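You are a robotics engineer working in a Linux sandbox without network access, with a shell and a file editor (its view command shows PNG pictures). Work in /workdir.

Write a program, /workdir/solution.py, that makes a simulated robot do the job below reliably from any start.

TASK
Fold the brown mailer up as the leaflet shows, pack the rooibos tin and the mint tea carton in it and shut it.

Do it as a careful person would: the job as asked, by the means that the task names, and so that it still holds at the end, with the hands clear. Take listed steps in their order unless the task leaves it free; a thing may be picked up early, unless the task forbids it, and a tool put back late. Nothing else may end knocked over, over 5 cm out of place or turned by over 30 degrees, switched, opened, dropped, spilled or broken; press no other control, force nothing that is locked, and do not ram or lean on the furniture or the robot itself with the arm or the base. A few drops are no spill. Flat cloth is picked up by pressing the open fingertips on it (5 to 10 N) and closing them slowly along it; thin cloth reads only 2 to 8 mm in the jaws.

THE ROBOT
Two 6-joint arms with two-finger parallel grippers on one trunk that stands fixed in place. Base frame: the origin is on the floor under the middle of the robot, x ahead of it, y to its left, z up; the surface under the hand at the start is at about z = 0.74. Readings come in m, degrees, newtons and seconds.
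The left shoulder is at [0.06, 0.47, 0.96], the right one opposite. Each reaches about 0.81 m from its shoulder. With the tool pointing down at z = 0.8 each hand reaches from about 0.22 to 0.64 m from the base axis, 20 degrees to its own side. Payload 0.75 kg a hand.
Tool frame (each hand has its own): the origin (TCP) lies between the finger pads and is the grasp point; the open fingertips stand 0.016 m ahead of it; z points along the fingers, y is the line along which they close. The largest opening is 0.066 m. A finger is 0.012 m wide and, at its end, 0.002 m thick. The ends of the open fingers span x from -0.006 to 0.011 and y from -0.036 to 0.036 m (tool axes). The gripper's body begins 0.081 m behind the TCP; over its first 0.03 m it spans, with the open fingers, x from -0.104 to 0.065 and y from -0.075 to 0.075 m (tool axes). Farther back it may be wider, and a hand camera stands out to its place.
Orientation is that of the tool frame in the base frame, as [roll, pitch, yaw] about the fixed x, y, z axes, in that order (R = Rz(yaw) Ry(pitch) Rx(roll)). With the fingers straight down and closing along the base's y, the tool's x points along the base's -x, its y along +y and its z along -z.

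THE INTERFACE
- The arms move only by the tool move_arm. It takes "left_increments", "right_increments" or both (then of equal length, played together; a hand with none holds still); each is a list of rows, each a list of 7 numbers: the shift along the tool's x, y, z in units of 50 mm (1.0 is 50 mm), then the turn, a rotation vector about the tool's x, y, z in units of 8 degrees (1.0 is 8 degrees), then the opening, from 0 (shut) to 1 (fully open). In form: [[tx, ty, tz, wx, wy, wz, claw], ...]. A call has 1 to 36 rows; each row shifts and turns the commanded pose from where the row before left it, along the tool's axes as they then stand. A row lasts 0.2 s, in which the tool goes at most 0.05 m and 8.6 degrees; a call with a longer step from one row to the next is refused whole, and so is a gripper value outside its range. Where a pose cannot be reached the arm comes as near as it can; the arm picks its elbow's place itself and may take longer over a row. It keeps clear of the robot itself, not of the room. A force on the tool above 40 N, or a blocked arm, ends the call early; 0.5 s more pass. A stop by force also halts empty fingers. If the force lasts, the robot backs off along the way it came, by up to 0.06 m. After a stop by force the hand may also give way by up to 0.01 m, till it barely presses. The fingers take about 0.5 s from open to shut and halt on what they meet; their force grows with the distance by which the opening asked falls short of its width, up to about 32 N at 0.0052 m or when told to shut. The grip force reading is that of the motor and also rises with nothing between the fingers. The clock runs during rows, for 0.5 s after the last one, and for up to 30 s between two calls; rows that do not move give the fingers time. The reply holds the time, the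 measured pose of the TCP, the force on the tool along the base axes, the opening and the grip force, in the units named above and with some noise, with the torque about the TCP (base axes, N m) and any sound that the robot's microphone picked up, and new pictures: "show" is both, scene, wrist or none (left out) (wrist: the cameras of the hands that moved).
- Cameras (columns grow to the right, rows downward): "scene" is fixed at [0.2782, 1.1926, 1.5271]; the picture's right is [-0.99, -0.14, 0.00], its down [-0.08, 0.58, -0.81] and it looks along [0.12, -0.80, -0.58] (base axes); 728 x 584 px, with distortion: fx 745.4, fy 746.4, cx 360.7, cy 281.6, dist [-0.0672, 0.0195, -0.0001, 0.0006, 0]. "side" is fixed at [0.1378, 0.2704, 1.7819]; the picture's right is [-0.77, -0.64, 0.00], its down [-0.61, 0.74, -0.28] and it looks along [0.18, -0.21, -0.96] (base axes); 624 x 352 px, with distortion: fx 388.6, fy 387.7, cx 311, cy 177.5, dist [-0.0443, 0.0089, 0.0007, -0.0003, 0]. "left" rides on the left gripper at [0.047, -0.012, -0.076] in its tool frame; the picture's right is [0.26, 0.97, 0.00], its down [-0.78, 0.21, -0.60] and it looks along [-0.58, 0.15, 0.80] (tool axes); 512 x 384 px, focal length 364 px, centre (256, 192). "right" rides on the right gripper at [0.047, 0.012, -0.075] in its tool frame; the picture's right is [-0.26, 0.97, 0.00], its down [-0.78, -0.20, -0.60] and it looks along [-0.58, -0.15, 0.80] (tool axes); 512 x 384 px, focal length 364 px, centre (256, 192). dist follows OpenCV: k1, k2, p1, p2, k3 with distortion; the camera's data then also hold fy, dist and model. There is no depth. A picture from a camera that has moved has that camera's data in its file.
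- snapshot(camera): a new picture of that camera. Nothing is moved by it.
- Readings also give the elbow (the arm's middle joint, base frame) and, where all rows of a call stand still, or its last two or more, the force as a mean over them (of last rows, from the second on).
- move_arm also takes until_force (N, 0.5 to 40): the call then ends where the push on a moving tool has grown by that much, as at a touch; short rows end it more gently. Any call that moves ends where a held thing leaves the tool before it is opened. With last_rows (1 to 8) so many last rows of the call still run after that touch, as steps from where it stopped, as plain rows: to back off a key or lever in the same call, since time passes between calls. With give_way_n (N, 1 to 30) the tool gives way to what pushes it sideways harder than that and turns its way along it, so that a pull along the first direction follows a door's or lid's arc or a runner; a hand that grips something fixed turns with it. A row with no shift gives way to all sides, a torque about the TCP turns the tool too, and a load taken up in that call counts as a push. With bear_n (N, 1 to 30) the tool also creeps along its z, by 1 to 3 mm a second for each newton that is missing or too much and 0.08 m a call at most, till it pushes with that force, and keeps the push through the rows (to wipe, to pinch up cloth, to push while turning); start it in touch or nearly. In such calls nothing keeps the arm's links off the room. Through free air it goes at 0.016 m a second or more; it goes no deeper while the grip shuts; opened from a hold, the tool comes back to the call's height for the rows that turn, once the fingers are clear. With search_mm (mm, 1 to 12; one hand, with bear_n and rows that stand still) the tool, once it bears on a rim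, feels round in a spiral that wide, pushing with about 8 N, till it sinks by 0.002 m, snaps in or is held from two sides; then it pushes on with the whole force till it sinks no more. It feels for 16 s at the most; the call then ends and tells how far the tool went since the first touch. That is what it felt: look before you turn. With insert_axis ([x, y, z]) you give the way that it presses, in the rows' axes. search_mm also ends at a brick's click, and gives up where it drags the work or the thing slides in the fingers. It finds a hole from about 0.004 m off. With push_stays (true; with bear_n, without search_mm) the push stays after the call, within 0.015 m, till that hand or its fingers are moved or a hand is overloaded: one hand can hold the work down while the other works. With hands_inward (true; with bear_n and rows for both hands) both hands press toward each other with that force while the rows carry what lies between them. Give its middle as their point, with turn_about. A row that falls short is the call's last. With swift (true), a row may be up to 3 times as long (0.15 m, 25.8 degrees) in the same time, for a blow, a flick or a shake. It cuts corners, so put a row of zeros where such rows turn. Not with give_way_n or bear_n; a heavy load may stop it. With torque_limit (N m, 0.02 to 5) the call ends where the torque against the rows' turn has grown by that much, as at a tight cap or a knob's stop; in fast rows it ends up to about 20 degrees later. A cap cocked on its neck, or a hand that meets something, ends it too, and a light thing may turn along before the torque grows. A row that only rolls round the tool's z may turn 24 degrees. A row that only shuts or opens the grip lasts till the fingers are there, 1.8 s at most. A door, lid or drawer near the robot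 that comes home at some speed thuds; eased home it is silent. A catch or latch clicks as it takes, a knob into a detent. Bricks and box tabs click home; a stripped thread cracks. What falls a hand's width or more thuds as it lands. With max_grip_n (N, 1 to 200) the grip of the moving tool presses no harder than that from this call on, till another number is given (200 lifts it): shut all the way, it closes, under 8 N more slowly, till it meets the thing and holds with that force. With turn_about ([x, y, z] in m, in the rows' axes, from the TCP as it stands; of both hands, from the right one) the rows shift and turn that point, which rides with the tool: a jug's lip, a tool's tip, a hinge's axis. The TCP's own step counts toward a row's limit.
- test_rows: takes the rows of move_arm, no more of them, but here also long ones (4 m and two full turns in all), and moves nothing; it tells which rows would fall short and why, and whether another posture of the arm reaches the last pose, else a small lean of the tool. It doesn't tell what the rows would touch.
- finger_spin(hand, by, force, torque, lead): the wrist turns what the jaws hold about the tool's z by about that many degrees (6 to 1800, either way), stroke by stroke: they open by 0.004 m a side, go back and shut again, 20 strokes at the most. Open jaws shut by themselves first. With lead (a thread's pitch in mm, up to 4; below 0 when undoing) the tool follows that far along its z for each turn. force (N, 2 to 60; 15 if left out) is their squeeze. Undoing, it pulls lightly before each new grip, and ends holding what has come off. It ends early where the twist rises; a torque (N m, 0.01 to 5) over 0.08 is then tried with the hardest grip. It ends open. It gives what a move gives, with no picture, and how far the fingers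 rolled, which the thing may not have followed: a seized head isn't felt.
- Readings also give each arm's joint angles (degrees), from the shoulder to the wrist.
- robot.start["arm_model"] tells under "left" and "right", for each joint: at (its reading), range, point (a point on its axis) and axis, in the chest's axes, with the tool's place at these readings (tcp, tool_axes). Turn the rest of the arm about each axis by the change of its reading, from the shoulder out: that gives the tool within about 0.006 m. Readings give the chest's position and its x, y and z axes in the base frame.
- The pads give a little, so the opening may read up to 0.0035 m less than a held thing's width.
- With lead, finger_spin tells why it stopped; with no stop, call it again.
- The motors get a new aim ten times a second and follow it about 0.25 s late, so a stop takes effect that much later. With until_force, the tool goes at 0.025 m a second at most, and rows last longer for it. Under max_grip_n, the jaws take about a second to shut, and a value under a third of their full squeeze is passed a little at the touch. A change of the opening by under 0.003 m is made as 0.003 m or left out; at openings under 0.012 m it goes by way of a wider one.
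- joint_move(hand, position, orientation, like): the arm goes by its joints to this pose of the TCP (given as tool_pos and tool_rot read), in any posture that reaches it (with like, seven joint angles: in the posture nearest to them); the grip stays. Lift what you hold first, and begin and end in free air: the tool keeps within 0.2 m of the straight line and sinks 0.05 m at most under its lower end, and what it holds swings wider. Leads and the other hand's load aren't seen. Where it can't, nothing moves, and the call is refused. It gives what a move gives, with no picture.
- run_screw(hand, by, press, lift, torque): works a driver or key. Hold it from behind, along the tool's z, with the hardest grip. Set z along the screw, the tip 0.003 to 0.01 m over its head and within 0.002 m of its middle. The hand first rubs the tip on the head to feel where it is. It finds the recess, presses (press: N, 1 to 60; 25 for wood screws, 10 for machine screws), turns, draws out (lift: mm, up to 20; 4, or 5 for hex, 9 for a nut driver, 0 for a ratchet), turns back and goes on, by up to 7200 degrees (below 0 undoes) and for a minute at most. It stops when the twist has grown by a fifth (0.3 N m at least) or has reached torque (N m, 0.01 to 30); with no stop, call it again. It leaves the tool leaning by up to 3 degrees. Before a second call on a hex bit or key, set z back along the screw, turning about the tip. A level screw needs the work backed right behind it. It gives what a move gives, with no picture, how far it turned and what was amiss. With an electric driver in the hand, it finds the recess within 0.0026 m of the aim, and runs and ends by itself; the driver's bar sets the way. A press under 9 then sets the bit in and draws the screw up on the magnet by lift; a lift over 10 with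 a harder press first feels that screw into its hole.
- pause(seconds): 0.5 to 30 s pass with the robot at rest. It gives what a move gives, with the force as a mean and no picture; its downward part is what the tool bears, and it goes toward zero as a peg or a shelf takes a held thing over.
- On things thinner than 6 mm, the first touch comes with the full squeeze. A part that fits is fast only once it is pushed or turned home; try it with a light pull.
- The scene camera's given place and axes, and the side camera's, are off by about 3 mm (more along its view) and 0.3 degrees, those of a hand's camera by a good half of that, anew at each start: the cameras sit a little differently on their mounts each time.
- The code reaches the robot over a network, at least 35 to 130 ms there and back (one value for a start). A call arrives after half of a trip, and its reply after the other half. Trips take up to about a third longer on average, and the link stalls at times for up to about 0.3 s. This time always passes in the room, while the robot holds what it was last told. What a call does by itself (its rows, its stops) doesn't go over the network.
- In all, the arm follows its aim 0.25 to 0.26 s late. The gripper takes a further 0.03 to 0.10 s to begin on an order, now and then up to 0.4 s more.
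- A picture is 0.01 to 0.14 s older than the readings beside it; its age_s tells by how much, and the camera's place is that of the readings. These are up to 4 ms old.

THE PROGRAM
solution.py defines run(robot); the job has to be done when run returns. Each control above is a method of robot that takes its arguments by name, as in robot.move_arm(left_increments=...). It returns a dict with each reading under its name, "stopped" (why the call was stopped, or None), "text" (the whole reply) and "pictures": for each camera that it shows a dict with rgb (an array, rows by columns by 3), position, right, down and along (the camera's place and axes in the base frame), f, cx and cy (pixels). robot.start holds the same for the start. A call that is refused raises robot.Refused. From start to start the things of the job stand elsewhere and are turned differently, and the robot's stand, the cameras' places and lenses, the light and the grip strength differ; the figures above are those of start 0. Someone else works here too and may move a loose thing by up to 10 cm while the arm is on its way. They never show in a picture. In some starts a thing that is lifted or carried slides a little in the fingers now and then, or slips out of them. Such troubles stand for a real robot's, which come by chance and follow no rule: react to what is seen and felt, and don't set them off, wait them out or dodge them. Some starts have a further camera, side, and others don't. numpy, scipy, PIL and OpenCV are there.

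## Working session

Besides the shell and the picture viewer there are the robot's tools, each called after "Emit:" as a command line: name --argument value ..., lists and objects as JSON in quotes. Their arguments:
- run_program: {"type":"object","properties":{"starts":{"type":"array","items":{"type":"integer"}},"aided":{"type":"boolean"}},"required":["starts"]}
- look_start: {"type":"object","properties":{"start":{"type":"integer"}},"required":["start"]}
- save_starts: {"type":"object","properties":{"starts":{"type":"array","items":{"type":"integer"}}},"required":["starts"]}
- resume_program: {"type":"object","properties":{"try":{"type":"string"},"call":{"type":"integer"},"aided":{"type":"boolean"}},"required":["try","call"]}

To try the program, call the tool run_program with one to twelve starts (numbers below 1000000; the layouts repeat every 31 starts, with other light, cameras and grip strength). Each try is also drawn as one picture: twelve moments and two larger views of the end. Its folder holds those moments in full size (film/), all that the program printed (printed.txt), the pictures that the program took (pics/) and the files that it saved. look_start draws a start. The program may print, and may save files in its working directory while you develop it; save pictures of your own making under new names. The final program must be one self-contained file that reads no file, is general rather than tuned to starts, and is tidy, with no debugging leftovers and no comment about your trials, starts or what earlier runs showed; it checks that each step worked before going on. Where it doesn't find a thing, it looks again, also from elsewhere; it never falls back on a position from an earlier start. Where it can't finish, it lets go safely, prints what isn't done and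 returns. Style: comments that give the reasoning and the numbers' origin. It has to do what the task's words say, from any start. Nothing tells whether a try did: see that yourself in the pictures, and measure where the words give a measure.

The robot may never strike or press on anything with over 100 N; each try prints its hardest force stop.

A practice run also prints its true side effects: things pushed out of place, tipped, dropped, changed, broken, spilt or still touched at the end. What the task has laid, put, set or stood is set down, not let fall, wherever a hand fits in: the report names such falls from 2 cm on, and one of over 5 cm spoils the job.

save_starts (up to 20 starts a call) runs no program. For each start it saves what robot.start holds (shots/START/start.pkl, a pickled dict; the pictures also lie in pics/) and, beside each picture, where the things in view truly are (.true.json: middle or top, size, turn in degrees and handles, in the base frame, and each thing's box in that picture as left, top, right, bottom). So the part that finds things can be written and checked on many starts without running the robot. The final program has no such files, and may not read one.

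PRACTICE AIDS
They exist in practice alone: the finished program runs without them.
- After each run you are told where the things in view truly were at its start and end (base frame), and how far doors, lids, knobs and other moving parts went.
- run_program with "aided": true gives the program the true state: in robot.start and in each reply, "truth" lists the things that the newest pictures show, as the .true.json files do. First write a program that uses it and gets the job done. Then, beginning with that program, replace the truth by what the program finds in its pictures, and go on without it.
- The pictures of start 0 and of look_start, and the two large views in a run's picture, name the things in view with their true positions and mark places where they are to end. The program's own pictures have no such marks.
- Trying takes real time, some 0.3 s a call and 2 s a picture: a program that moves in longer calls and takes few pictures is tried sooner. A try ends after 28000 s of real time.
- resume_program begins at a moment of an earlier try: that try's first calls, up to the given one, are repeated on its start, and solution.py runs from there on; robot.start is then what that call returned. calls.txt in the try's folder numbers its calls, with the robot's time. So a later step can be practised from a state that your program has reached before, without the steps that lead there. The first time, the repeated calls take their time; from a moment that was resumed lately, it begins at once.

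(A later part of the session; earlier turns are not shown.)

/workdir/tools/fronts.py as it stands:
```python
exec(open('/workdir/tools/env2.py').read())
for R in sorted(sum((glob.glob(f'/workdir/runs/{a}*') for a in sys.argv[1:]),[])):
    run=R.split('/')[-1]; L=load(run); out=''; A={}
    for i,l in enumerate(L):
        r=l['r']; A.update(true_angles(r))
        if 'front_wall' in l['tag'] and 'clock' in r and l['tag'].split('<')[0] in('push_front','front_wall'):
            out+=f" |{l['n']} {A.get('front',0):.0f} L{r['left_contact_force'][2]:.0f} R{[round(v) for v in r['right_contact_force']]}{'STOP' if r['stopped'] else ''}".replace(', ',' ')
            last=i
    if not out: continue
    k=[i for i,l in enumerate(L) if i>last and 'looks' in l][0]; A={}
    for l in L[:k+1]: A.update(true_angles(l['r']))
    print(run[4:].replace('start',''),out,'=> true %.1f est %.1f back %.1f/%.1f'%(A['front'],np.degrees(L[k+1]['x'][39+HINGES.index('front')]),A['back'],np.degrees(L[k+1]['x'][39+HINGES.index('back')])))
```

```bash
cd /workdir && cat src/4_sight.py; cat dev/hook.py; cat tools/t.sh tools/s.sh tools/dryall.sh
```

```text
# ---------------------------------------------------------------------------------------------------
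# Sight
# ---------------------------------------------------------------------------------------------------

# Length and width of the two things to pack, and their common height, measured in pictures of them.
GOODS = {'rooibos tin': (0.080, 0.050), 'mint tea carton': (0.086, 0.046)}
GOODS_HEIGHT = 0.018
# The hand cameras' places on the tools, from the robot's description.
MOUNTS = {side: pose([0.0471, -0.0124 * sign(side), -0.0752],
                     frame([-0.5768, 0.1528 * sign(side), 0.8025], x=np.array([0.256 * sign(side), 0.9667, 0])))
          for side in SIDES}
# Three edges of the open +y finger that its camera sees, and three points that bound the finger's root.
FINGER_EDGES = np.array([[(-1.7, 33, 16.4), (7.8, 33, 16.4)], [(-1.7, 33, 16.4), (-18.2, 37.5, -30)],
                         [(7.8, 36.3, 16.4), (17.4, 55.6, -30)]]) / 1e3
FINGER_ROOT = np.array([(23, 38, -55), (-27, 40, -55), (23, 66, -55)]) / 1e3
# Maps of the table have cells of 5 mm and cover all that the arms can reach.
CELL, MAP_CORNER = 0.005, np.array([-0.15, -0.75])
MAP = np.stack(np.meshgrid(np.arange(220), np.arange(300), indexing='ij'), -1) * CELL + MAP_CORNER


def cells(points):
    return tuple(np.clip(np.round((points[:, :2] - MAP_CORNER) / CELL), 0, np.subtract(MAP.shape[:2], 1)).astype(int).T)


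def lens(picture, points):
    """Pixels (as array indices) of points given in the camera's own frame."""
    z = np.maximum(points[..., 2], 1e-3)
    x, y = points[..., 0] / z, points[..., 1] / z
    if 'dist' in picture:
        k1, k2, p1, p2, k3 = picture['dist']
        r = np.minimum(x * x + y * y, 2)
        gain = 1 + k1 * r + k2 * r ** 2 + k3 * r ** 3
        x, y = (x * gain + 2 * p1 * x * y + p2 * (r + 2 * x * x), y * gain + p1 * (r + 2 * y * y) + 2 * p2 * x * y)
    return np.stack([x * picture['f'] + picture['cx'], y * picture.get('fy', picture['f']) + picture['cy']], -1) - 0.5


def sample(image, pixels):
    return map_coordinates(image, [pixels[..., 1], pixels[..., 0]], order=1, cval=np.nan)


def paint(image, corners):
    cv2.fillPoly(image, [np.int32(corners * 8)], 1, cv2.LINE_8, 3)


def paint_blank(image, T, scale=1.0):
    """Draw the flat blank on a map of the table."""
    for outline in OUTLINES.values():
        paint(image, (apply(T, outline * scale)[:, :2] - MAP_CORNER)[:, ::-1] / CELL)


def goods_corners(name):
    length, width = GOODS[name]
    return (np.array(list(np.ndindex(2, 2, 2))) - [0.5, 0.5, 0]) * [length, width, GOODS_HEIGHT]


def patches(mask):
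    """The convex hulls of a mask's patches, the largest last."""
    mask = cv2.morphologyEx(np.uint8(mask), cv2.MORPH_CLOSE, np.ones((5, 5), np.uint8))
    outlines = sorted(cv2.findContours(mask, cv2.RETR_EXTERNAL, cv2.CHAIN_APPROX_SIMPLE)[0], key=cv2.contourArea)
    return [np.float32(cv2.convexHull(outline)) for outline in outlines if cv2.contourArea(outline) > 15]


def normals_of(tangents):
    return np.c_[tangents[:, 1], -tangents[:, 0]] / (np.linalg.norm(tangents, axis=1)[:, None] + 1e-12)


class View:
    """A picture, the readings it was taken at, and what each of its pixels shows.

    Colours are log(red / green) and log(blue / green) less those of the green table, which takes out
    both shade and the camera's cast. The card then lies near (0.3, -0.17), the tin near (0.8, -0.05),
    the carton near (-0.35, -0.37) and their pale labels near (0.16, 0.05).
    """

    def __init__(self, name, picture, tints, q=None, width=None):
        self.name, self.picture, self.q, self.width = name, picture, q, width
        logs = np.log(cv2.GaussianBlur(picture['rgb'].astype(np.float32), (0, 0), 0.7) + 4)
        self.light, self.red = logs[..., 1], logs[..., 0] - logs[..., 1]
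        colour = cv2.GaussianBlur(np.dstack([self.red, logs[..., 2] - logs[..., 1]]), (0, 0), 1.0)
        r, b = colour.transpose(2, 0, 1)
        greenish = (abs(r + 0.17) < 0.15) & (abs(r + b + 0.29) < 0.11) & (self.light > np.log(70))
        if name not in tints and greenish.mean() > 0.03:
            tints[name] = np.median(colour[greenish], 0)
        r, b = (colour - tints.get(name, (-0.14, -0.12))).transpose(2, 0, 1)
        self.card = (r > 0.19) & (r < 0.6) & (b < -0.08) & (b > -0.6) & (self.light > np.log(30))
        self.table = (abs(r) < 0.085) & (abs(b) < 0.07) & (self.light > np.log(40))
        self.goods = {'rooibos tin': (r > 0.4) & (b > -0.22 * r), 'mint tea carton': (r < -0.12) & (b < -0.13)}
        self.pale = (abs(r - 0.17) < 0.09) & (abs(b - 0.06) < 0.1) & (self.light > np.log(110))
        self.fingers = self.find_fingers()
        self.votes = np.float32(self.card * 1.0 - self.table) * ~self.fingers
        self.small = cv2.resize(self.votes, None, fx=1 / 4, fy=1 / 4, interpolation=cv2.INTER_AREA)

    def find_fingers(self):
        """Where a hand camera's own fingers are, with a margin of 8 pixels."""
        mask = np.zeros(self.light.shape, np.uint8)
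        if self.name in SIDES:
            finger = np.vstack([FINGER_EDGES.reshape(-1, 3), FINGER_ROOT]) - (OPEN - self.width) / 2 * Y
            for k in (1, -1):
                hull = cv2.convexHull(np.int32(lens(self.picture, apply(inv(MOUNTS[self.name]), finger * [1, k, 1]))))
                cv2.fillPoly(mask, [hull], 1)
                cv2.polylines(mask, [hull], True, 1, 16)
        return mask > 0

    def find_edges(self, pixels, normals, reach):
        """How far along each normal an evenly lit face of card ends, and whether it does within reach."""
        d = np.arange(-reach - 4, reach + 2.1, 0.5)
        line = pixels[:, None] + d[None, :, None] * normals[:, None]
        aside = 1.5 * normals_of(normals)[:, None]
        light, red, card = ((sample(image, line - aside) + sample(image, line) + sample(image, line + aside)) / 3
                            for image in (self.light, self.red, np.float32(self.card)))
        i = np.arange(8, len(d) - 4)
        even = np.exp(-((light[:, i - 8] - light[:, i - 4]) / 0.12) ** 2)
        contrast = abs(light[:, i - 2] - light[:, i + 2]) + 2 * np.maximum(red[:, i - 2] - red[:, i + 2], 0)
        strength = np.nan_to_num(contrast * card[:, i - 6] * even)
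        slope = np.nan_to_num(np.hypot(light[:, i - 1] - light[:, i + 1], red[:, i - 1] - red[:, i + 1]))
        peak = np.zeros(slope.shape, bool)
        peak[:, 1:-1] = (slope[:, 1:-1] >= slope[:, :-2]) & (slope[:, 1:-1] > slope[:, 2:])
        row, best = np.arange(len(pixels)), (np.minimum(strength, 0.4) * peak * np.exp(-0.5 * (d[i] / reach) ** 2)).argmax(1)
        found = peak[row, best] & (strength[row, best] > 0.09)
        best = np.clip(best, 1, len(i) - 2)
        a, b, c = (slope[row, best + k] for k in (-1, 0, 1))
        return d[i][best] + 0.25 * np.clip((a - c) / (a - 2 * b + c - 1e-9), -2, 2), found


class World:
    """A Kalman filter over the arms' joint offsets, the cameras' mounts, and the mailer's pose and hinges.

    The hands lie some degrees from where they are read. Nearly all of that is a constant offset of each
    joint, which views of the blank from a few postures fix to within a millimetre at the fingertips.
    """
    OFFSETS = {'left': slice(0, 6), 'right': slice(12, 18)}
    CAMERAS = {'left': slice(6, 12), 'right': slice(18, 24), 'scene': slice(24, 30), 'side': slice(30, 36)}
    MAILER, ANGLES, SIZE = slice(36, 39), slice(39, 55), 55

    def __init__(self, start):
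        self.chain = {side: Chain(start['arm_model'][side], start['chest position']) for side in SIDES}
        # The first doubts are the errors that the robot's description gives.
        arm = [*np.radians([1.5, 1.5, 1.5, 3, 3, 3]), 0.0012, 0.0012, 0.002, 0.003, 0.003, 0.003]
        fixed = [0.003, 0.003, 0.006, 0.006, 0.006, 0.006]
        self.x = np.zeros(self.SIZE)
        self.P = np.diag(np.square(arm * 2 + fixed * 2 + [0.1, 0.1, 0.5] + [1e-4] * len(HINGES)))
        # Maps of where bare table has been seen, and of where either that or the flat blank has.
        self.bare, self.clear = np.zeros((2, *MAP.shape[:2]), bool)

    def mailer(self, x=None):
        x, y, yaw = (self.x if x is None else x)[self.MAILER]
        return on_table(x, y, np.degrees(yaw))

    def panels(self, x=None):
        x = self.x if x is None else x
        mailer = self.mailer(x)
        return {name: mailer @ T for name, T in fold(x[self.ANGLES]).items()}

    def slot(self, hinge):
        return self.ANGLES.start + HINGES.index(hinge)

    def angle(self, hinge):
        return np.degrees(self.x[self.slot(hinge)])

    def reset(self, i, value, doubt):
        self.P[i, :] = self.P[:, i] = 0
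        self.x[i], self.P[i, i] = value, doubt ** 2

    def expect(self, angles, doubt=5):
        for hinge, angle in angles.items():
            self.reset(self.slot(hinge), np.radians(angle), np.radians(doubt))

    def expect_mailer(self, T, doubt):
        """Set the mailer's pose; it turns by about 7 radians for each metre that it is shifted by mishap."""
        values = *T[:2, 3], np.arctan2(T[1, 0], T[0, 0])
        for i, value, scale in zip(range(self.MAILER.start, self.MAILER.stop), values, (1, 1, 7)):
            self.reset(i, value, doubt * scale)

    def camera(self, view, x=None):
        x = self.x if x is None else x
        if view.name in SIDES:
            T = self.chain[view.name].fk(view.q + x[self.OFFSETS[view.name]]) @ MOUNTS[view.name]
        else:
            T = pose(view.picture['position'], frame(view.picture['along'], x=np.array(view.picture['right'])))
        return nudged(T, x[self.CAMERAS[view.name]])

    # Coarse fit: the model's silhouette against the pixels of card and of table, at a quarter of the size.

    def silhouettes(self, views, x):
        panels = self.panels(x)
        for view in views:
            mask, to_camera = np.zeros(view.small.shape, np.uint8), inv(self.camera(view, x))
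            for name, T in panels.items():
                points = apply(to_camera @ T, OUTLINES[name])
                if points[:, 2].max() > 0.02:
                    points[:, 2] = np.maximum(points[:, 2], 0.02)
                    paint(mask, (lens(view.picture, points) + 0.5) / 4 - 0.5)
            yield view, mask

    def over_clear_table(self, view, x):
        f, cx, cy = (view.picture[key] / 4 for key in ('f', 'cx', 'cy'))
        from_map = [(0, CELL, MAP_CORNER[0]), (CELL, 0, MAP_CORNER[1]), (0, 0, TABLE), (0, 0, 1)]
        to_view = [(f, 0, cx - 0.5), (0, f, cy - 0.5), (0, 0, 1)] @ inv(self.camera(view, x))[:3] @ from_map
        inner = cv2.erode(np.uint8(self.clear), np.ones((5, 5), np.uint8))
        return cv2.warpPerspective(inner, to_view, view.small.shape[::-1], flags=cv2.INTER_NEAREST) > 0

    def cover(self, views, x):
        return sum((mask * view.small).sum() for view, mask in self.silhouettes(views, x))

    def mismatch(self, views, x):
        """The share of the model that lies on bare table, plus that of a band round it that shows card.

        The floor and wooden things are as brown as card, so the band counts only over the clear table.
        """
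        counts = np.zeros(4)
        for view, mask in self.silhouettes(views, x):
            core = cv2.erode(mask, np.ones((3, 3), np.uint8)) > 0
            band = cv2.dilate(mask, np.ones((11, 11), np.uint8)) > cv2.dilate(mask, np.ones((3, 3), np.uint8))
            band &= self.over_clear_table(view, x)
            counts += [(view.small[core] < -0.5).sum(), (view.small[core] > 0.5).sum(),
                       (view.small[band] > 0.5).sum(), (view.small[band] < -0.5).sum()]
        if counts[1] < 100:
            return 1.0
        return counts[0] / counts[:2].sum() + counts[2] / max(counts[2:].sum(), 1)

    def search(self, views, x, rounds=8, n=100):
        """Cross-entropy search for the best cover, along those doubts that move the outline visibly."""
        root = np.linalg.cholesky(self.P + 1e-14 * np.eye(self.SIZE))
        J = np.vstack([self.jacobian(view, x, *self.edges(view, x, hide=False)) for view in views]) @ root
        if not len(J):
            return x
        _, pixels, directions = np.linalg.svd(J / np.sqrt(len(J)), full_matrices=False)
        basis = root @ directions[:max(1, (pixels > 1.5).sum())].T
        score = lambda y: self.cover(views, x + basis @ y) - 8 * y @ y
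        rng, mean, spread = np.random.default_rng(0), np.zeros(basis.shape[1]), 1.5 * np.eye(basis.shape[1])
        best = mean
        for _ in range(rounds):
            top = np.array(sorted(rng.multivariate_normal(mean, spread, n), key=score)[-n // 8:])
            move = top.mean(0) - mean
            spread = 0.35 * spread + 0.65 * np.atleast_2d(np.cov(top.T, bias=True)) + 0.3 * np.outer(move, move)
            mean = mean + move
            best = max(best, top[-1], mean, key=score)
        return x + basis @ best

    def scan(self, views, x, hinges):
        """Try each hinge over its whole range; it leaves its expected angle only for a clearly better cover."""
        x = x.copy()
        for hinge in hinges:
            i = self.slot(hinge)

            def score(angle):
                x[i] = angle
                return self.cover(views, x) - 25 * min(abs(angle - self.x[i]) / np.radians(15), 1)
            x[i] = max([self.x[i], *np.radians(np.arange(-40 * ('ear' in hinge), 121, 4))], key=score)
        return x

    # Fine fit: the model's edges against the edges in the pictures.

    def edges(self, view, x, hide=True):
        """The edge points that the view should show: place, panel, pixel and outward normal in the picture."""
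        camera, panels = self.camera(view, x), self.panels(x)
        to_camera, eye = inv(camera), camera[:3, 3]
        owner, hinge = EDGES[:, :2].T.astype(int)
        poses = np.array(list(panels.values()))[owner]
        points, along, out = (np.einsum('nij,nj->ni', poses[:, :3, :3], EDGES[:, i:i + 3]) for i in (2, 5, 8))
        points += poses[:, :3, 3]
        facing = (poses[:, :3, 2] * (eye - points)).sum(1) / np.linalg.norm(eye - points, axis=1)
        points += poses[:, :3, 2] * (np.sign(facing) * THICK / 2)[:, None]
        local = apply(to_camera, points)
        pixels = lens(view.picture, local)
        # A face seen at under 10 degrees is too thin, and a crease shows only from 35 degrees on.
        shown = ((local[:, 2] > 0.03) & (pixels > 4).all(1) & (pixels < np.subtract(view.light.shape[::-1], 5)).all(1)
                 & (abs(facing) > 0.17) & ((hinge < 0) | (abs(x[self.ANGLES][hinge]) > 0.6)))
        shown[shown] &= ~view.fingers[tuple(pixels[shown, ::-1].astype(int).T)]
        if hide:
            shown[shown] &= first_hit(panels, eye, points[shown], owner[shown]) > 1 - 0.0015 / local[shown, 2]
        points, pixels = points[shown], pixels[shown]
        along, out = (lens(view.picture, apply(to_camera, points + 1e-4 * v[shown])) - pixels for v in (along, out))
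        normals = normals_of(along)
        return points, owner[shown], pixels, normals * np.sign((out * normals).sum(1))[:, None]
< truncated lines 277-313 >
...rror, found = view.find_edges(pixels + normals * (J[:, n:] @ z[n:])[:, None], normals, reach)
                rows.append(J[found])
                errors.append(error[found])
            J, error, change, scale = np.vstack(rows), np.concatenate(errors), np.zeros(len(z)), reach / 3.5
            for _ in range(10):
                weight = (1 + ((error - J @ change) / scale) ** 2) ** -2 / max(scale, 1.2) ** 2
                information = known + J.T @ (J * weight[:, None])
                change = np.linalg.solve(information, J.T @ (weight * error) - known @ (z - z0))
            z += change
        return (abs(error - J @ change) < 1.3).sum(), z[:n], np.linalg.inv(information)[:n, :n]

    def look(self, views, hinges=(), rounds=8, guesses=()):
        """Fit the state to the views, if it can be made to match them.

        The hinges named may be anywhere. Each guess is another set of angles that they are likely to have.
        """
        starts, fits = [self.scan(views, self.x, hinges)], []
        starts.append(self.scan(views, self.search(views, starts[0], rounds), hinges))
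        for guess in guesses:
            starts.append(starts[1].copy())
            starts[-1][[self.slot(hinge) for hinge in guess]] = np.radians(list(guess.values()))
        for start in starts:
            prior = self.x.copy()
            for hinge in hinges:
                prior[self.slot(hinge)] = start[self.slot(hinge)]
            count, x, P = self.refine(views, start, prior)
            fits.append((count * (1 - 3 * self.mismatch(views, x)), x, P))
        merit, x, P = max(fits, key=lambda fit: fit[0])
        good = bool(merit > 20 and self.mismatch(views, x) < 0.1)
        if good:
            self.x, self.P = x, P
        return good

    def fit_mount(self, view):
        """The fingers' edges are fixed to the tool, so they show how its camera sits on it."""
        lines = FINGER_EDGES - (OPEN - view.width) / 2 * Y
        lines = np.concatenate([lines, lines * [1, -1, 1]])
        along = np.repeat(lines[:, 1] - lines[:, 0], 8, 0)
        points = np.repeat(lines[:, 0], 8, 0) + np.tile(np.linspace(0.15, 0.8, 8), 6)[:, None] * along
        inside = np.repeat([[0.001, 0.041, -0.005], [0.001, -0.041, -0.005]], 24, 0)
        project = lambda mount, p: lens(view.picture, apply(inv(nudged(MOUNTS[view.name], mount)), p))
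        i, grey, change = self.CAMERAS[view.name], np.exp(view.light), np.zeros(self.SIZE)
        for reach in (14, 5):
            mount = (self.x + change)[i]
            pixels = project(mount, points)
            normals = normals_of(project(mount, points + 1e-3 * along) - pixels)
            normals *= np.sign(((pixels - project(mount, inside)) * normals).sum(1))[:, None]
            d = np.arange(-reach, reach, 0.25)
            grey_at = lambda k: sample(grey, pixels[:, None] + (d + k)[None, :, None] * normals[:, None])
            rise = np.nan_to_num(grey_at(0.7) - grey_at(-0.7)) * (grey_at(-3) < 90)  # the fingers are dark
            found = rise.max(1) > 8
            J = np.zeros((found.sum(), self.SIZE))
            J[:, i] = np.stack([((project(mount + 1e-6 * e, points) - pixels) * normals).sum(1) / 1e-6
                                for e in np.eye(6)], 1)[found]
            error, weight = d[rise.argmax(1)][found] + J @ change, np.ones(len(J))
            for _ in range(6):
                P = np.linalg.inv(np.linalg.inv(self.P) + J.T @ (J * weight[:, None]) / 4)
                change = P @ (J.T @ (weight * error)) / 4
                weight = (1 + ((error - J @ change) / 1.5) ** 2) ** -2
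        self.x, self.P = self.x + change, P

    # Searches over the whole table.

    def plan(self, view, image):
        """An image of the view's size, laid out as a map of the table."""
        local = apply(inv(self.camera(view)), np.dstack([MAP, np.full(MAP.shape[:2], TABLE + THICK / 2)]))
        pixels = np.float32(np.where(local[..., 2:] > 0.03, lens(view.picture, local), -9))
        return cv2.remap(np.float32(image), pixels[..., 0], pixels[..., 1], cv2.INTER_LINEAR)

    def map_table(self, views):
        blank = np.zeros(MAP.shape[:2], np.uint8)
        paint_blank(blank, self.mailer())
        for view in views:
            self.bare |= self.plan(view, view.table) > 0.5
        self.clear = cv2.morphologyEx(blank | self.bare, cv2.MORPH_CLOSE, np.ones((5, 5), np.uint8)) > 0

    def find_blank(self, views):
        """Match the flat blank's outline, with a rim of table 30 mm wide, at every place and turn."""
        seen, matches = np.float32(sum(self.plan(view, view.votes) for view in views).clip(-1, 1)), []
        for yaw in range(-90, 91, 3):
            shape = np.zeros((131, 131), np.uint8)
            paint_blank(shape, on_table(*MAP[65, 65], yaw))
            template = np.float32(2.0 * shape - cv2.dilate(shape, np.ones((13, 13), np.uint8)))
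            _, match, _, (j, i) = cv2.minMaxLoc(cv2.matchTemplate(seen, template, cv2.TM_CCORR))
            matches.append((match, *MAP[i + 65, j + 65], yaw))
        self.expect_mailer(on_table(*max(matches)[1:]), 0.012)

    def find_goods(self, view, name, floor=TABLE):
        """The best fit of a thing lying at that height to patches of its colour: (overlap, pose).

        The colour shows as a rim round a pale label, and glare may wash parts of it out. So all sets of the
        largest patches are tried, each with the label that it partly encloses. A perfect overlap is 1.
        """
        camera, (height, width) = self.camera(view), view.light.shape
        border = np.float32([(0, 0), (width - 1, 0), (width - 1, height - 1), (0, height - 1)])
        rims, labels = patches(view.goods[name])[-4:], patches(view.pale)
        lying = lambda v: pose([v[0] / 1e3, v[1] / 1e3, floor], turn(Z, v[2]))
        best, to_camera, corners = (0.0, None), inv(camera), goods_corners(name)
        for group in (group for n in range(1, 5) for group in combinations(rims, n)):
            hull = cv2.convexHull(np.vstack(group))
            hull = cv2.convexHull(np.vstack([hull] + [
                label for label in labels if cv2.intersectConvexConvex(label, hull)[0] > 0.25 * cv2.contourArea(label)]))

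            def misfit(v):
                outline = cv2.convexHull(np.float32(lens(view.picture, apply(to_camera @ lying(v), corners))))
                both = cv2.intersectConvexConvex(outline, hull)[0]
                return -both / (cv2.intersectConvexConvex(outline, border)[0] + cv2.contourArea(hull) - both)
            centre = (hull[:, 0].mean(0) - [view.picture['cx'], view.picture['cy']]) / view.picture['f']
            ray = camera[:3, :3] @ [*centre, 1]
            place = camera[:3, 3] + ray * (floor + GOODS_HEIGHT / 2 - camera[2, 3]) / ray[2]
            if cv2.contourArea(hull) < 40 or ray[2] > -0.1 or not (0.1 < place[0] < 0.75 and abs(place[1]) < 0.7):
                continue
            for guess in sorted(([*place[:2] * 1e3, yaw] for yaw in range(0, 180, 15)), key=misfit)[:2]:
                simplex = np.vstack([guess, guess + np.diag([10, 10, 12])])
                fit = minimize(misfit, guess, method='Nelder-Mead', options={'initial_simplex': simplex, 'xatol': 0.2})
                best = max(best, (-fit.fun, lying(fit.x)), key=lambda b: b[0])
        return best


# ===== development hook =====
import sys, pickle, inspect, traceback, time, base64, zlib
DEV=dict(n=0,log=[],last={},what='')
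_TRUE={'front wall':'front','back wall':'back','lid':'lid','lid flap':'tuck','tuck flap':'tuck'}
for _s in SIDES: _TRUE.update({f'{_s} front ear':_s+' front ear',f'{_s} back ear':_s+' back ear',f'{_s} lid wing':_s+' wing',f'{_s} outer wall':_s+' outer',f'{_s} wall top':_s+' top',f'{_s} inner wall':_s+' inner'})
def _short(h): return h.replace('left ','L').replace('right ','R').replace('ront ','').replace('ack ','')
def _tag(): return [f.function for f in inspect.stack(0)[2:9] if f.function not in ('run','_run','attempt','<lambda>','<module>','<genexpr>','<listcomp>','call','_call','_one','snap','_attempt','_look') and not f.function.startswith('_')][:2]
def _truth(r):
    T={t['name']:t for t in r.get('truth',[])}; m=T.get('brown mailer')
    return (None if m is None else (m['centre'][0]*1e3,m['centre'][1]*1e3,m['yaw']+90,m['tilt'])),{_TRUE[k[13:]]:t['now'] for k,t in T.items() if k[13:] in _TRUE and 'now' in t},T
def _changes(r):
    m,A,T=_truth(r); out=''; L=DEV['last']
    for n in GOODS:
        if n in T:
            p=(T[n]['centre'][0]*1e3,T[n]['centre'][1]*1e3,T[n]['centre'][2]*1e3-749,T[n]['yaw'])
            if n not in L or max(abs(np.subtract(p,L[n])))>3: out+=f' {n[:4]}(%.0f %.0f %.0f %.0f)'%p; L[n]=p
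    if m and ('m' not in L or max(abs(np.subtract(m,L['m'])))>1.6): out+=' box(%.0f %.0f %.0f)'%m[:3]+(f' TILT{m[3]:.0f}' if m[3]>1 else ''); L['m']=m
    for h,a in A.items():
        if abs(a-L.get(h,0))>2: out+=f' {_short(h)}={a:.0f}'; L[h]=a
    return out
_call0=Bot.call
def _one(s,control,tag,kw):
    r=_call0(s,control,**kw); DEV['n']+=1
    if control!='snapshot':
        for h in s.hands: h.read(r)
    lean=dict(r); lean['pictures']={k:{a:b for a,b in p.items() if a!='rgb'} for k,p in r.get('pictures',{}).items()}
    DEV['log'].append(dict(n=DEV['n'],tag=tag,r=lean,control=control,x=s.world.x.copy(),kw={k:v for k,v in kw.items() if 'incr' not in k})); return r
def _call(s,control,**kw):
    tag='<'.join(_tag()); rows={k:v for k,v in kw.items() if 'incr' in k}; spy=[k for f,k in SPY.items() if f in tag]
    n=len(next(iter(rows.values()))) if rows else 1; k=spy[0] if spy and rows else 36; heard=''
    for i in range(0,n,k):
        r=_one(s,control,tag,{**kw,**{a:v[i:i+k] for a,v in rows.items()},**({'show':'both'} if spy and rows else {})}); heard+=r.get('heard','')+' '; line=''
        for h in s.hands:
            if h.side+'_increments' in rows:
                e=h.now[:3,3]-h.from_base(h.true_pose(h.q))[:3,3]; line+=f' {h.side[0]} '+' '.join('%.0f'%v for v in h.now[:3,3]*1e3)+(' e '+' '.join('%.0f'%v for v in e*1e3) if .003<abs(e).max() and n<36 and i+k>=n else '')+f' w{h.width*1e3:.1f}'
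            F=r.get(h.side+'_contact_force',[0])
            if np.linalg.norm(F)>(22 if spy else 29): line+=f' {h.side[0].upper()}F(%.0f %.0f %.0f)'%tuple(F)
        odd={a:v for a,v in r.items() if not a.startswith(('left_','right_','chest')) and a not in ('clock','text','pictures','truth','stopped','taken','stops so far') and 'allow a turn' not in a}
        c=_changes(r)
        if line or c or odd: print(f"#{DEV['n']} {tag}{line}"+(' |'+c if c else '')+(f' ODD {odd}'[:230] if odd else ''))
        if r.get('stopped'):
            if i: r['stopped']=re.sub(r'row (\d+)',lambda m:f'row {int(m.group(1))+i}',r['stopped'])
            break
    r['heard']=heard; return r
Bot.call=_call
_wlook=World.look
def _look(s,views,hinges=(),rounds=8,guesses=()):
    before=(s.x.copy(),s.P.copy()); t=time.process_time(); ok=_wlook(s,views,hinges,rounds,guesses); m,A={},{}
    for l in DEV['log'][-len(views):]: a,b,_=_truth(l['r']); m=a or m; A.update(b)
    p=s.x[s.MAILER]*[1e3,1e3,57.3]
    if ok and 'survey' in _tag() and s.mismatch(views,s.x)<.03 and len(DEV['log'])<21: pass
    else: print(f"  look {'ok' if ok else 'FAILED'} {'+'.join(v.name[:2] for v in views)} mis {s.mismatch(views,s.x):.2f} {time.process_time()-t:.0f}s box(%.0f %.0f %.0f)"%tuple(p)+(' err(%.0f %.0f %.0f)'%tuple(p-m[:3]) if m else ''),*[f'{_short(h)}={s.angle(h):.0f}'+(f'/{A[h]:.0f}' if h in A else '') for h in HINGES if h in hinges or abs(s.angle(h)-A.get(h,s.angle(h)))>5])
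    if DEV['log']: DEV['log'][-1].setdefault('looks',[]).append(dict(clear=np.packbits(s.clear),before=before,after=s.x.copy(),hinges=list(hinges),rounds=rounds,guesses=guesses,ok=ok,views=[(v.name,v.q,v.width,v.n) for v in views],tints=dict(DEV['bot'].tints)))
    return ok
World.look=_look
_view0=Bot.view
def _view(s,name,picture): v=_view0(s,name,picture); v.n=DEV['n']; return v
Bot.view=_view
_HAND=('commanded','q','force','way','opening')
def _state(b): return dict(n=DEV['n'],what=DEV['what'],x=b.world.x.copy(),P=b.world.P.copy(),maps=(b.world.bare,b.world.clear),bot={k:v for k,v in b.__dict__.items() if k not in ('robot','world','hands','left','right','views','things')},hands=[{k:getattr(h,k) for k in _HAND} for h in b.hands],things=[{k:(v.side if k=='hand' and v else v) for k,v in t.__dict__.items() if k!='bot'} for t in b.things])
_attempt0=attempt
def attempt(bot,step,expected):
    print(f"== {DEV['what']} from #{DEV['n']} t={max([l['r'].get('clock',0) for l in DEV['log'][-6:]]+[0]):.0f}")
    if DEV['log']: DEV['log'][-1]['state']=zlib.compress(pickle.dumps(_state(bot)))
    _attempt0(bot,step,expected); sys.stdout.flush()
_stages0=stages
def stages(bot):
    DEV['bot']=bot; skip=None
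    if STATE:
        S=pickle.loads(zlib.decompress(base64.b64decode(STATE))); DEV['n']=S['n']; skip=S['what']; bot.world.x,bot.world.P=S['x'],S['P']; bot.__dict__.update(S['bot']); bot.world.bare,bot.world.clear=S.get('maps') or (S['bot']['bare'],S['bot']['clear'])
        for h,d in zip(bot.hands,S['hands']): h.__dict__.update(d)
        for t,d in zip(bot.things,S['things']): t.__dict__.update(d); t.hand=d['hand'] and bot.hands[SIDES.index(d['hand'])]
    for stage in _stages0(bot):
        if skip and stage[0]!=skip: continue
        skip=None; DEV['what']=stage[0]
        if UNTIL and UNTIL in stage[0]:
            if DEV['log']: DEV['log'][-1]['state']=zlib.compress(pickle.dumps(_state(bot)))
            print(f"== stop before {stage[0]} at #{DEV['n']}"); return
        yield stage
_run0=run
def run(robot):
    old=sys.stdout; sys.stdout=open('out.txt','w'); t=time.time()
    if STATE: robot.start.setdefault('arm_model',ARM); robot.start.setdefault('pictures',{})
    try: _run0(robot)
    except Exception as e: print('EXC',repr(e)[:200],[f'{f.name}:{f.lineno}' for f in traceback.extract_tb(e.__traceback__)][1:8])
    finally:
        print('real',time.strftime('%H:%M:%S',time.gmtime(t)),round(time.time()-t)); pickle.dump(DEV['log'],open('log.pkl','wb')); sys.stdout.close(); sys.stdout=old
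# t.sh RUNPREFIX : troubles only, with their stage
for R in /workdir/runs/$1*; do echo "## $(basename $R)"; awk '/^==/{s=$0; if(s ~ /from/){split(s,a," from"); if(a[1]==p) print "   again: " s; p=a[1]}} /^trouble|done|EXC|ODD|FAILED/{print "   [" substr(s,4,40) "] " $0}' $R/out.txt | cut -c1-${2:-190}; done
# s.sh RUNPREFIX [grep-pattern] : short summaries
for R in /workdir/runs/$1*; do echo "## $(basename $R)"; grep -E "${2:-^==|trouble|done|EXC|ODD|FAILED|real}" $R/out.txt | cut -c1-${3:-170}; done
cd /workdir; export OPENBLAS_NUM_THREADS=1
(python3 tools/dry2.py "range(0,16)" $1 > tmp/d1.txt 2>&1 &  python3 tools/dry2.py "range(16,31)" $1 > tmp/d2.txt 2>&1; wait); cat tmp/d1.txt tmp/d2.txt | cut -c1-170 | uniq | tr '\n' '~' | sed 's/~   time[^~]*//g; s/~done[^~]*/ OK/g; s/~   rooibos tin/ tin/g; s/~   mint tea carton/ mint/g' | tr '~' '\n'
```

```bash
cd /workdir && ls runs | tail -20; python3 tools/fronts.py runs/086* runs/087* runs/088* 2>&1 | tail -45; grep -h "wing=" runs/088*/out.txt | grep look | grep -E "wing=(8|9|10)" | sed -E 's/.*box\([^)]*\)//' | cut -c1-100 | head -60
```

```text
087_start19
087_start20
087_start22
087_start24
087_start25
087_start27
088_start100
088_start101
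088_start102
088_start103
088_start104
088_start105
088_start106
088_start107
088_start108
088_start109
088_start110
088_start111
089_start103
090_start103
 err(-3 1 -0) Lwing=91/92
 err(-3 -0 -0) Rwing=94/98
 err(3 1 -0) Lwing=96/98
 err(3 0 -0) Rwing=91/99
 err(2 1 -0) lid=42 tuck=62 Rwing=92/98
 err(1 1 -0) lid=94/92 tuck=90 Rwing=92/98
 err(1 2 0) Lwing=97/98
 err(1 0 0) Rwing=88/98
 err(0 1 -0) lid=42 tuck=60 Rwing=91/98
 err(-1 0 -0) lid=93 tuck=89 Rwing=91/98
 err(2 -1 0) Lwing=96/98 Ltop=78/86 Linner=101/93
 err(2 -1 0) Ltop=78/86 Linner=101/93 Rwing=89/94
 err(1 -1 0) lid=44 tuck=61 Ltop=79/86 Linner=101/93 Rwing=88/94
 err(-1 -1 -0) lid=94 tuck=90 Ltop=79/86 Linner=101/93 Rwing=88/94
 err(0 -3 -0) Lwing=99/98
 err(-0 -4 -0) Rwing=96/98
 err(0 -4 -0) lid=41 tuck=60 Rwing=93/98
 err(-2 -5 -0) lid=93 tuck=90 Rwing=93/98
 err(-1 1 -0) Lwing=98/98
 err(-1 1 -0) Rwing=88/98
 err(-2 1 0) lid=45/42 tuck=66/60 Rwing=92/98
 err(-4 1 -0) lid=94/92 tuck=89 Rwing=92/98
 err(-1 -1 0) Lwing=97/97
 err(-1 -2 0) Rwing=97/98
 err(-3 -0 0) Lwing=103/98
 err(-3 -1 0) Rwing=85/99
 err(-2 -0 0) Rwing=85/102
 err(-1 -0 0) Rwing=92/103
 err(-3 -0 -0) lid=44/43 tuck=59/60 Rwing=93/103
 err(-4 -0 -0) lid=93/92 tuck=90/88 Rwing=93/103
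 err(-1 0 0) Lwing=97/98
 err(1 -0 0) Rwing=98/98
```

```bash
cd /workdir && cat tools/fronts.py | head -20; grep -h -A12 "raise the front wall from" runs/08[5678]*/out.txt | grep -E "look ok" | grep "front=" | sed -E 's/.*err\([^)]*\)//' | cut -c1-80 | sort | uniq -c | head -60
```

```text
exec(open('/workdir/tools/env2.py').read())
for R in sorted(sum((glob.glob(f'/workdir/runs/{a}*') for a in sys.argv[1:]),[])):
    run=R.split('/')[-1]; L=load(run); out=''; A={}
    for i,l in enumerate(L):
        r=l['r']; A.update(true_angles(r))
        if 'front_wall' in l['tag'] and 'clock' in r and l['tag'].split('<')[0] in('push_front','front_wall'):
            out+=f" |{l['n']} {A.get('front',0):.0f} L{r['left_contact_force'][2]:.0f} R{[round(v) for v in r['right_contact_force']]}{'STOP' if r['stopped'] else ''}".replace(', ',' ')
            last=i
    if not out: continue
    k=[i for i,l in enumerate(L) if i>last and 'looks' in l][0]; A={}
    for l in L[:k+1]: A.update(true_angles(l['r']))
    print(run[4:].replace('start',''),out,'=> true %.1f est %.1f back %.1f/%.1f'%(A['front'],np.degrees(L[k+1]['x'][39+HINGES.index('front')]),A['back'],np.degrees(L[k+1]['x'][39+HINGES.index('back')])))
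      1  front=79/78 Lfear=-1/-2 Rfear=-2/-2
      1  front=79/78 Lfear=-2/-2 Rfear=-2/-2
      2  front=80/78 Lfear=-2/-2 Rfear=-2/-2
      1  front=82/79 Lfear=-7/-6 Rfear=-7/-6
      1  front=83/79 Lfear=17/-6 Rfear=-6/-6
      1  front=86 Lfear=-7/-7 Rfear=-7/-7
      1  front=87 Lfear=-10/-11 Rfear=-14/-11
      1  front=88 Lfear=-13/-13 Rfear=-12/-13
      1  front=88 Lfear=-13/-13 Rfear=-13/-13
      1  front=88 Lfear=-14/-14 Rfear=-15/-14
      1  front=88 Lfear=-16/-14 Rfear=-15/-14
      1  front=89 Lfear=-13/-13 Rfear=-13/-13
      1  front=89 Lfear=-14/-14 Rfear=-13/-14
      1  front=89 Lfear=-14/-14 Rfear=-14/-14
      1  front=89 Lfear=-15/-14 Rfear=-15/-14
      1  front=89 Lfear=-15/-15 Rfear=-14/-15
      1  front=89 Lfear=-15/-16 Rfear=-16/-16
      1  front=89 Lfear=-16/-15 Rfear=-15/-15
      1  front=89 Lfear=-16/-16 Rfear=-16/-16
      1  front=89 Lfear=-17/-17 Rfear=-16/-17
      1  front=89 Lfear=-18/-16 Rfear=-16/-16
      1  front=89 Lfear=-20/-19 Rfear=-19/-19
      1  front=90 Lfear=-17/-16 Rfear=-16/-16
      1  front=90 Lfear=-18/-17 Rfear=-17/-17
      1  front=90 Lfear=-20/-20 Rfear=-20/-20
      1  front=90 Lfear=-21/-21 Rfear=-21/-21
      1  front=91 Lfear=-23/-23 Rfear=-17/-23
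```

```bash
cd /workdir && python3 tools/fronts.py 086 087 088 2>&1 | cut -c1-330
```

```text
11  |130 36 L-4 R[0 -3 18] |131 36 L5 R[0 -2 19] |132 36 L5 R[1 -1 20] |133 148 L14 R[2 2 15] |134 149 L12 R[3 1 15] |135 150 L13 R[2 2 14] |136 89 L-5 R[2 0 15] |137 89 L-5 R[10 3 -3] => true 89.3 est 89.6 back 82.7/82.5
13  |125 36 L1 R[4 3 21] |126 36 L5 R[3 3 22] |127 36 L5 R[4 2 22] |128 148 L16 R[5 5 18] |129 149 L13 R[4 3 19] |130 149 L12 R[5 5 19] |131 89 L-4 R[4 5 20] |132 89 L-4 R[12 4 -4] => true 89.1 est 89.0 back 81.3/81.9
15  |132 36 L1 R[15 16 21] |133 36 L4 R[10 11 22] |134 36 L4 R[10 10 22] |135 148 L16 R[5 3 17] |136 149 L14 R[4 3 17] |137 150 L12 R[3 2 17] |138 90 L-5 R[3 1 17] |139 90 L-5 R[9 4 -3] => true 89.5 est 90.5 back 82.6/82.6
16  |110 36 L2 R[12 14 22] |111 36 L5 R[8 10 23] |112 36 L5 R[9 10 22] |113 147 L15 R[0 -1 17] |114 148 L14 R[1 0 17] |115 148 L12 R[-3 -4 17] |116 88 L-5 R[-2 -4 19] |117 88 L-4 R[12 4 -3] => true 88.3 est 89.5 back 79.5/79.9
17  |125 35 L2 R[13 15 21] |126 35 L4 R[3 2 20] |127 35 L5 R[2 3 19] |128 147 L13 R[1 0 16] |129 148 L13 R[2 1 16] |130 148 L12 R[2 0 15] |131 88 L-4 R[1 -1 16] |132 88 L-5 R[10 4 -3] => true 88.2 est 89.0 back 82.7/82.6
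19  |110 35 L2 R[-5 -4 21] |111 35 L5 R[1 0 24] |112 35 L4 R[0 1 24] |113 145 L15 R[6 7 19] |114 146 L14 R[4 4 18] |115 147 L13 R[4 3 19] |116 88 L-6 R[2 2 20] |117 88 L-4 R[12 4 -4] => true 87.6 est 88.4 back 80.7/81.3
20  |120 37 L2 R[10 10 18] |121 37 L4 R[8 8 20] |122 37 L5 R[7 7 20] |123 147 L14 R[7 6 17] |124 148 L13 R[4 4 18] |125 148 L12 R[4 2 17] |126 89 L-4 R[2 2 18] |127 88 L-4 R[12 4 -3] => true 88.5 est 89.5 back 83.3/83.3
22  |110 34 L2 R[8 10 21] |111 34 L5 R[5 7 20] |112 34 L4 R[6 8 21] |113 147 L14 R[1 1 16] |114 147 L14 R[1 1 17] |115 148 L13 R[2 1 17] |116 88 L-5 R[2 1 18] |117 88 L-4 R[10 5 -3] => true 88.1 est 89.1 back 81.8/81.4
24  |117 35 L2 R[13 16 24] |118 35 L5 R[3 4 22] |119 35 L4 R[3 4 23] |120 146 L14 R[-3 -4 17] |121 147 L13 R[-2 -2 19] |122 147 L13 R[-1 -1 18] |123 88 L-4 R[-1 -2 19] |124 88 L-3 R[11 5 -3] => true 87.9 est 88.1 back 83.5/83.6
25  |110 36 L2 R[10 10 18] |111 36 L5 R[7 6 20] |112 36 L4 R[6 6 19] |113 146 L14 R[4 4 15] |114 147 L13 R[3 2 15] |115 147 L14 R[2 2 15] |116 88 L-4 R[2 0 16] |117 88 L-4 R[11 4 -3] => true 87.8 est 88.6 back 80.5/80.6
27  |164 35 L3 R[3 1 23] |165 35 L5 R[3 2 23] |166 35 L5 R[3 2 22] |167 147 L16 R[-6 -8 18] |168 148 L15 R[-3 -4 19] |169 148 L14 R[-1 -4 19] |170 88 L-4 R[-1 -4 19] |171 88 L-5 R[10 4 -4] => true 88.5 est 89.2 back 81.1/80.7
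100  |146 36 L2 R[8 9 21] |147 36 L5 R[7 7 20] |148 36 L5 R[6 6 21] |149 147 L14 R[-4 -6 16] |150 148 L14 R[-2 -4 16] |151 148 L14 R[-1 -2 17] |152 88 L-4 R[-2 -2 16] |153 88 L-4 R[11 5 -3] => true 88.3 est 88.6 back 82.1/82.1
101  |122 38 L0 R[7 7 19] |123 38 L5 R[1 0 20] |124 38 L4 R[0 0 20] |125 146 L14 R[-5 -8 16] |126 147 L13 R[-4 -6 18] |127 147 L12 R[-3 -4 18] |128 88 L-5 R[-2 -5 18] |129 88 L-4 R[11 5 -4] => true 87.7 est 88.2 back 80.8/80.6
102  |139 34 L-4 R[15 17 19] |140 34 L4 R[9 13 19] |141 34 L4 R[10 13 21] |142 147 L16 R[0 -3 15] |143 148 L14 R[0 -1 15] |144 149 L13 R[1 0 16] |145 89 L-4 R[0 -1 15] |146 89 L-5 R[10 5 -3] => true 88.8 est 89.5 back 80.7/81.0
103  |129 36 L2 R[7 8 21] |130 36 L4 R[5 6 21] |131 36 L5 R[4 6 22] |132 142 L3 R[-5 -6 2]STOP => true 78.0 est 78.5 back 80.7/80.3
104  |135 37 L1 R[16 17 19] |136 37 L5 R[10 12 20] |137 37 L5 R[10 10 20] |138 144 L4 R[1 1 1]STOP => true 79.2 est 82.4 back 79.6/75.7
105  |147 34 L2 R[13 14 25] |148 34 L5 R[9 9 24] |149 34 L4 R[8 9 25] |150 146 L17 R[4 3 20] |151 147 L15 R[3 3 19] |152 147 L14 R[2 1 19] |153 88 L-4 R[1 -1 20] |154 88 L-5 R[11 4 -3] => true 87.9 est 89.0 back 80.5/80.7
106  |142 36 L1 R[11 13 23] |143 36 L5 R[11 11 23] |144 36 L5 R[10 11 24] |145 142 L3 R[-1 -1 4]STOP => true 78.0 est 80.0 back 79.7/76.9
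107  |122 37 L1 R[11 15 20] |123 37 L5 R[8 11 22] |124 37 L5 R[8 10 22] |125 144 L14 R[7 9 18] |126 145 L12 R[-1 -1 16] |127 146 L11 R[0 -1 18] |128 87 L-5 R[0 -2 17] |129 87 L-4 R[13 4 -4] => true 86.8 est 87.0 back 82.3/82.4
108  |148 33 L-3 R[9 11 26] |149 33 L4 R[8 8 26] |150 33 L5 R[7 10 25] |151 147 L14 R[-3 -7 18] |152 148 L14 R[-3 -3 20] |153 148 L13 R[-1 -4 20] |154 88 L-5 R[-2 -3 21] |155 88 L-5 R[10 4 -4] => true 88.4 est 89.8 back 81.1/80.7
109  |112 34 L2 R[10 13 24] |113 34 L4 R[6 7 23] |114 34 L4 R[5 7 24] |115 146 L15 R[-5 -5 19] |116 147 L14 R[-3 -2 19] |117 147 L14 R[-1 -1 20] |118 88 L-4 R[-1 -1 20] |119 88 L-4 R[8 4 -4] => true 88.0 est 89.1 back 81.1/80.8
110  |175 37 L2 R[11 12 22] |176 37 L4 R[8 8 22] |177 37 L5 R[8 8 22] |178 148 L16 R[4 3 17] |179 150 L13 R[3 2 17] |180 150 L12 R[2 3 17] |181 90 L-5 R[2 2 17] |182 90 L-4 R[11 2 -4] => true 89.7 est 90.2 back 82.1/81.9
111  |129 34 L-4 R[11 12 20] |130 34 L4 R[9 9 21] |131 34 L4 R[9 8 22] |132 148 L14 R[-2 -6 16] |133 149 L12 R[-2 -4 18] |134 149 L12 R[0 -3 18] |135 89 L-4 R[-1 -3 18] |136 89 L-5 R[11 4 -5] => true 89.0 est 89.9 back 82.2/81.7
```

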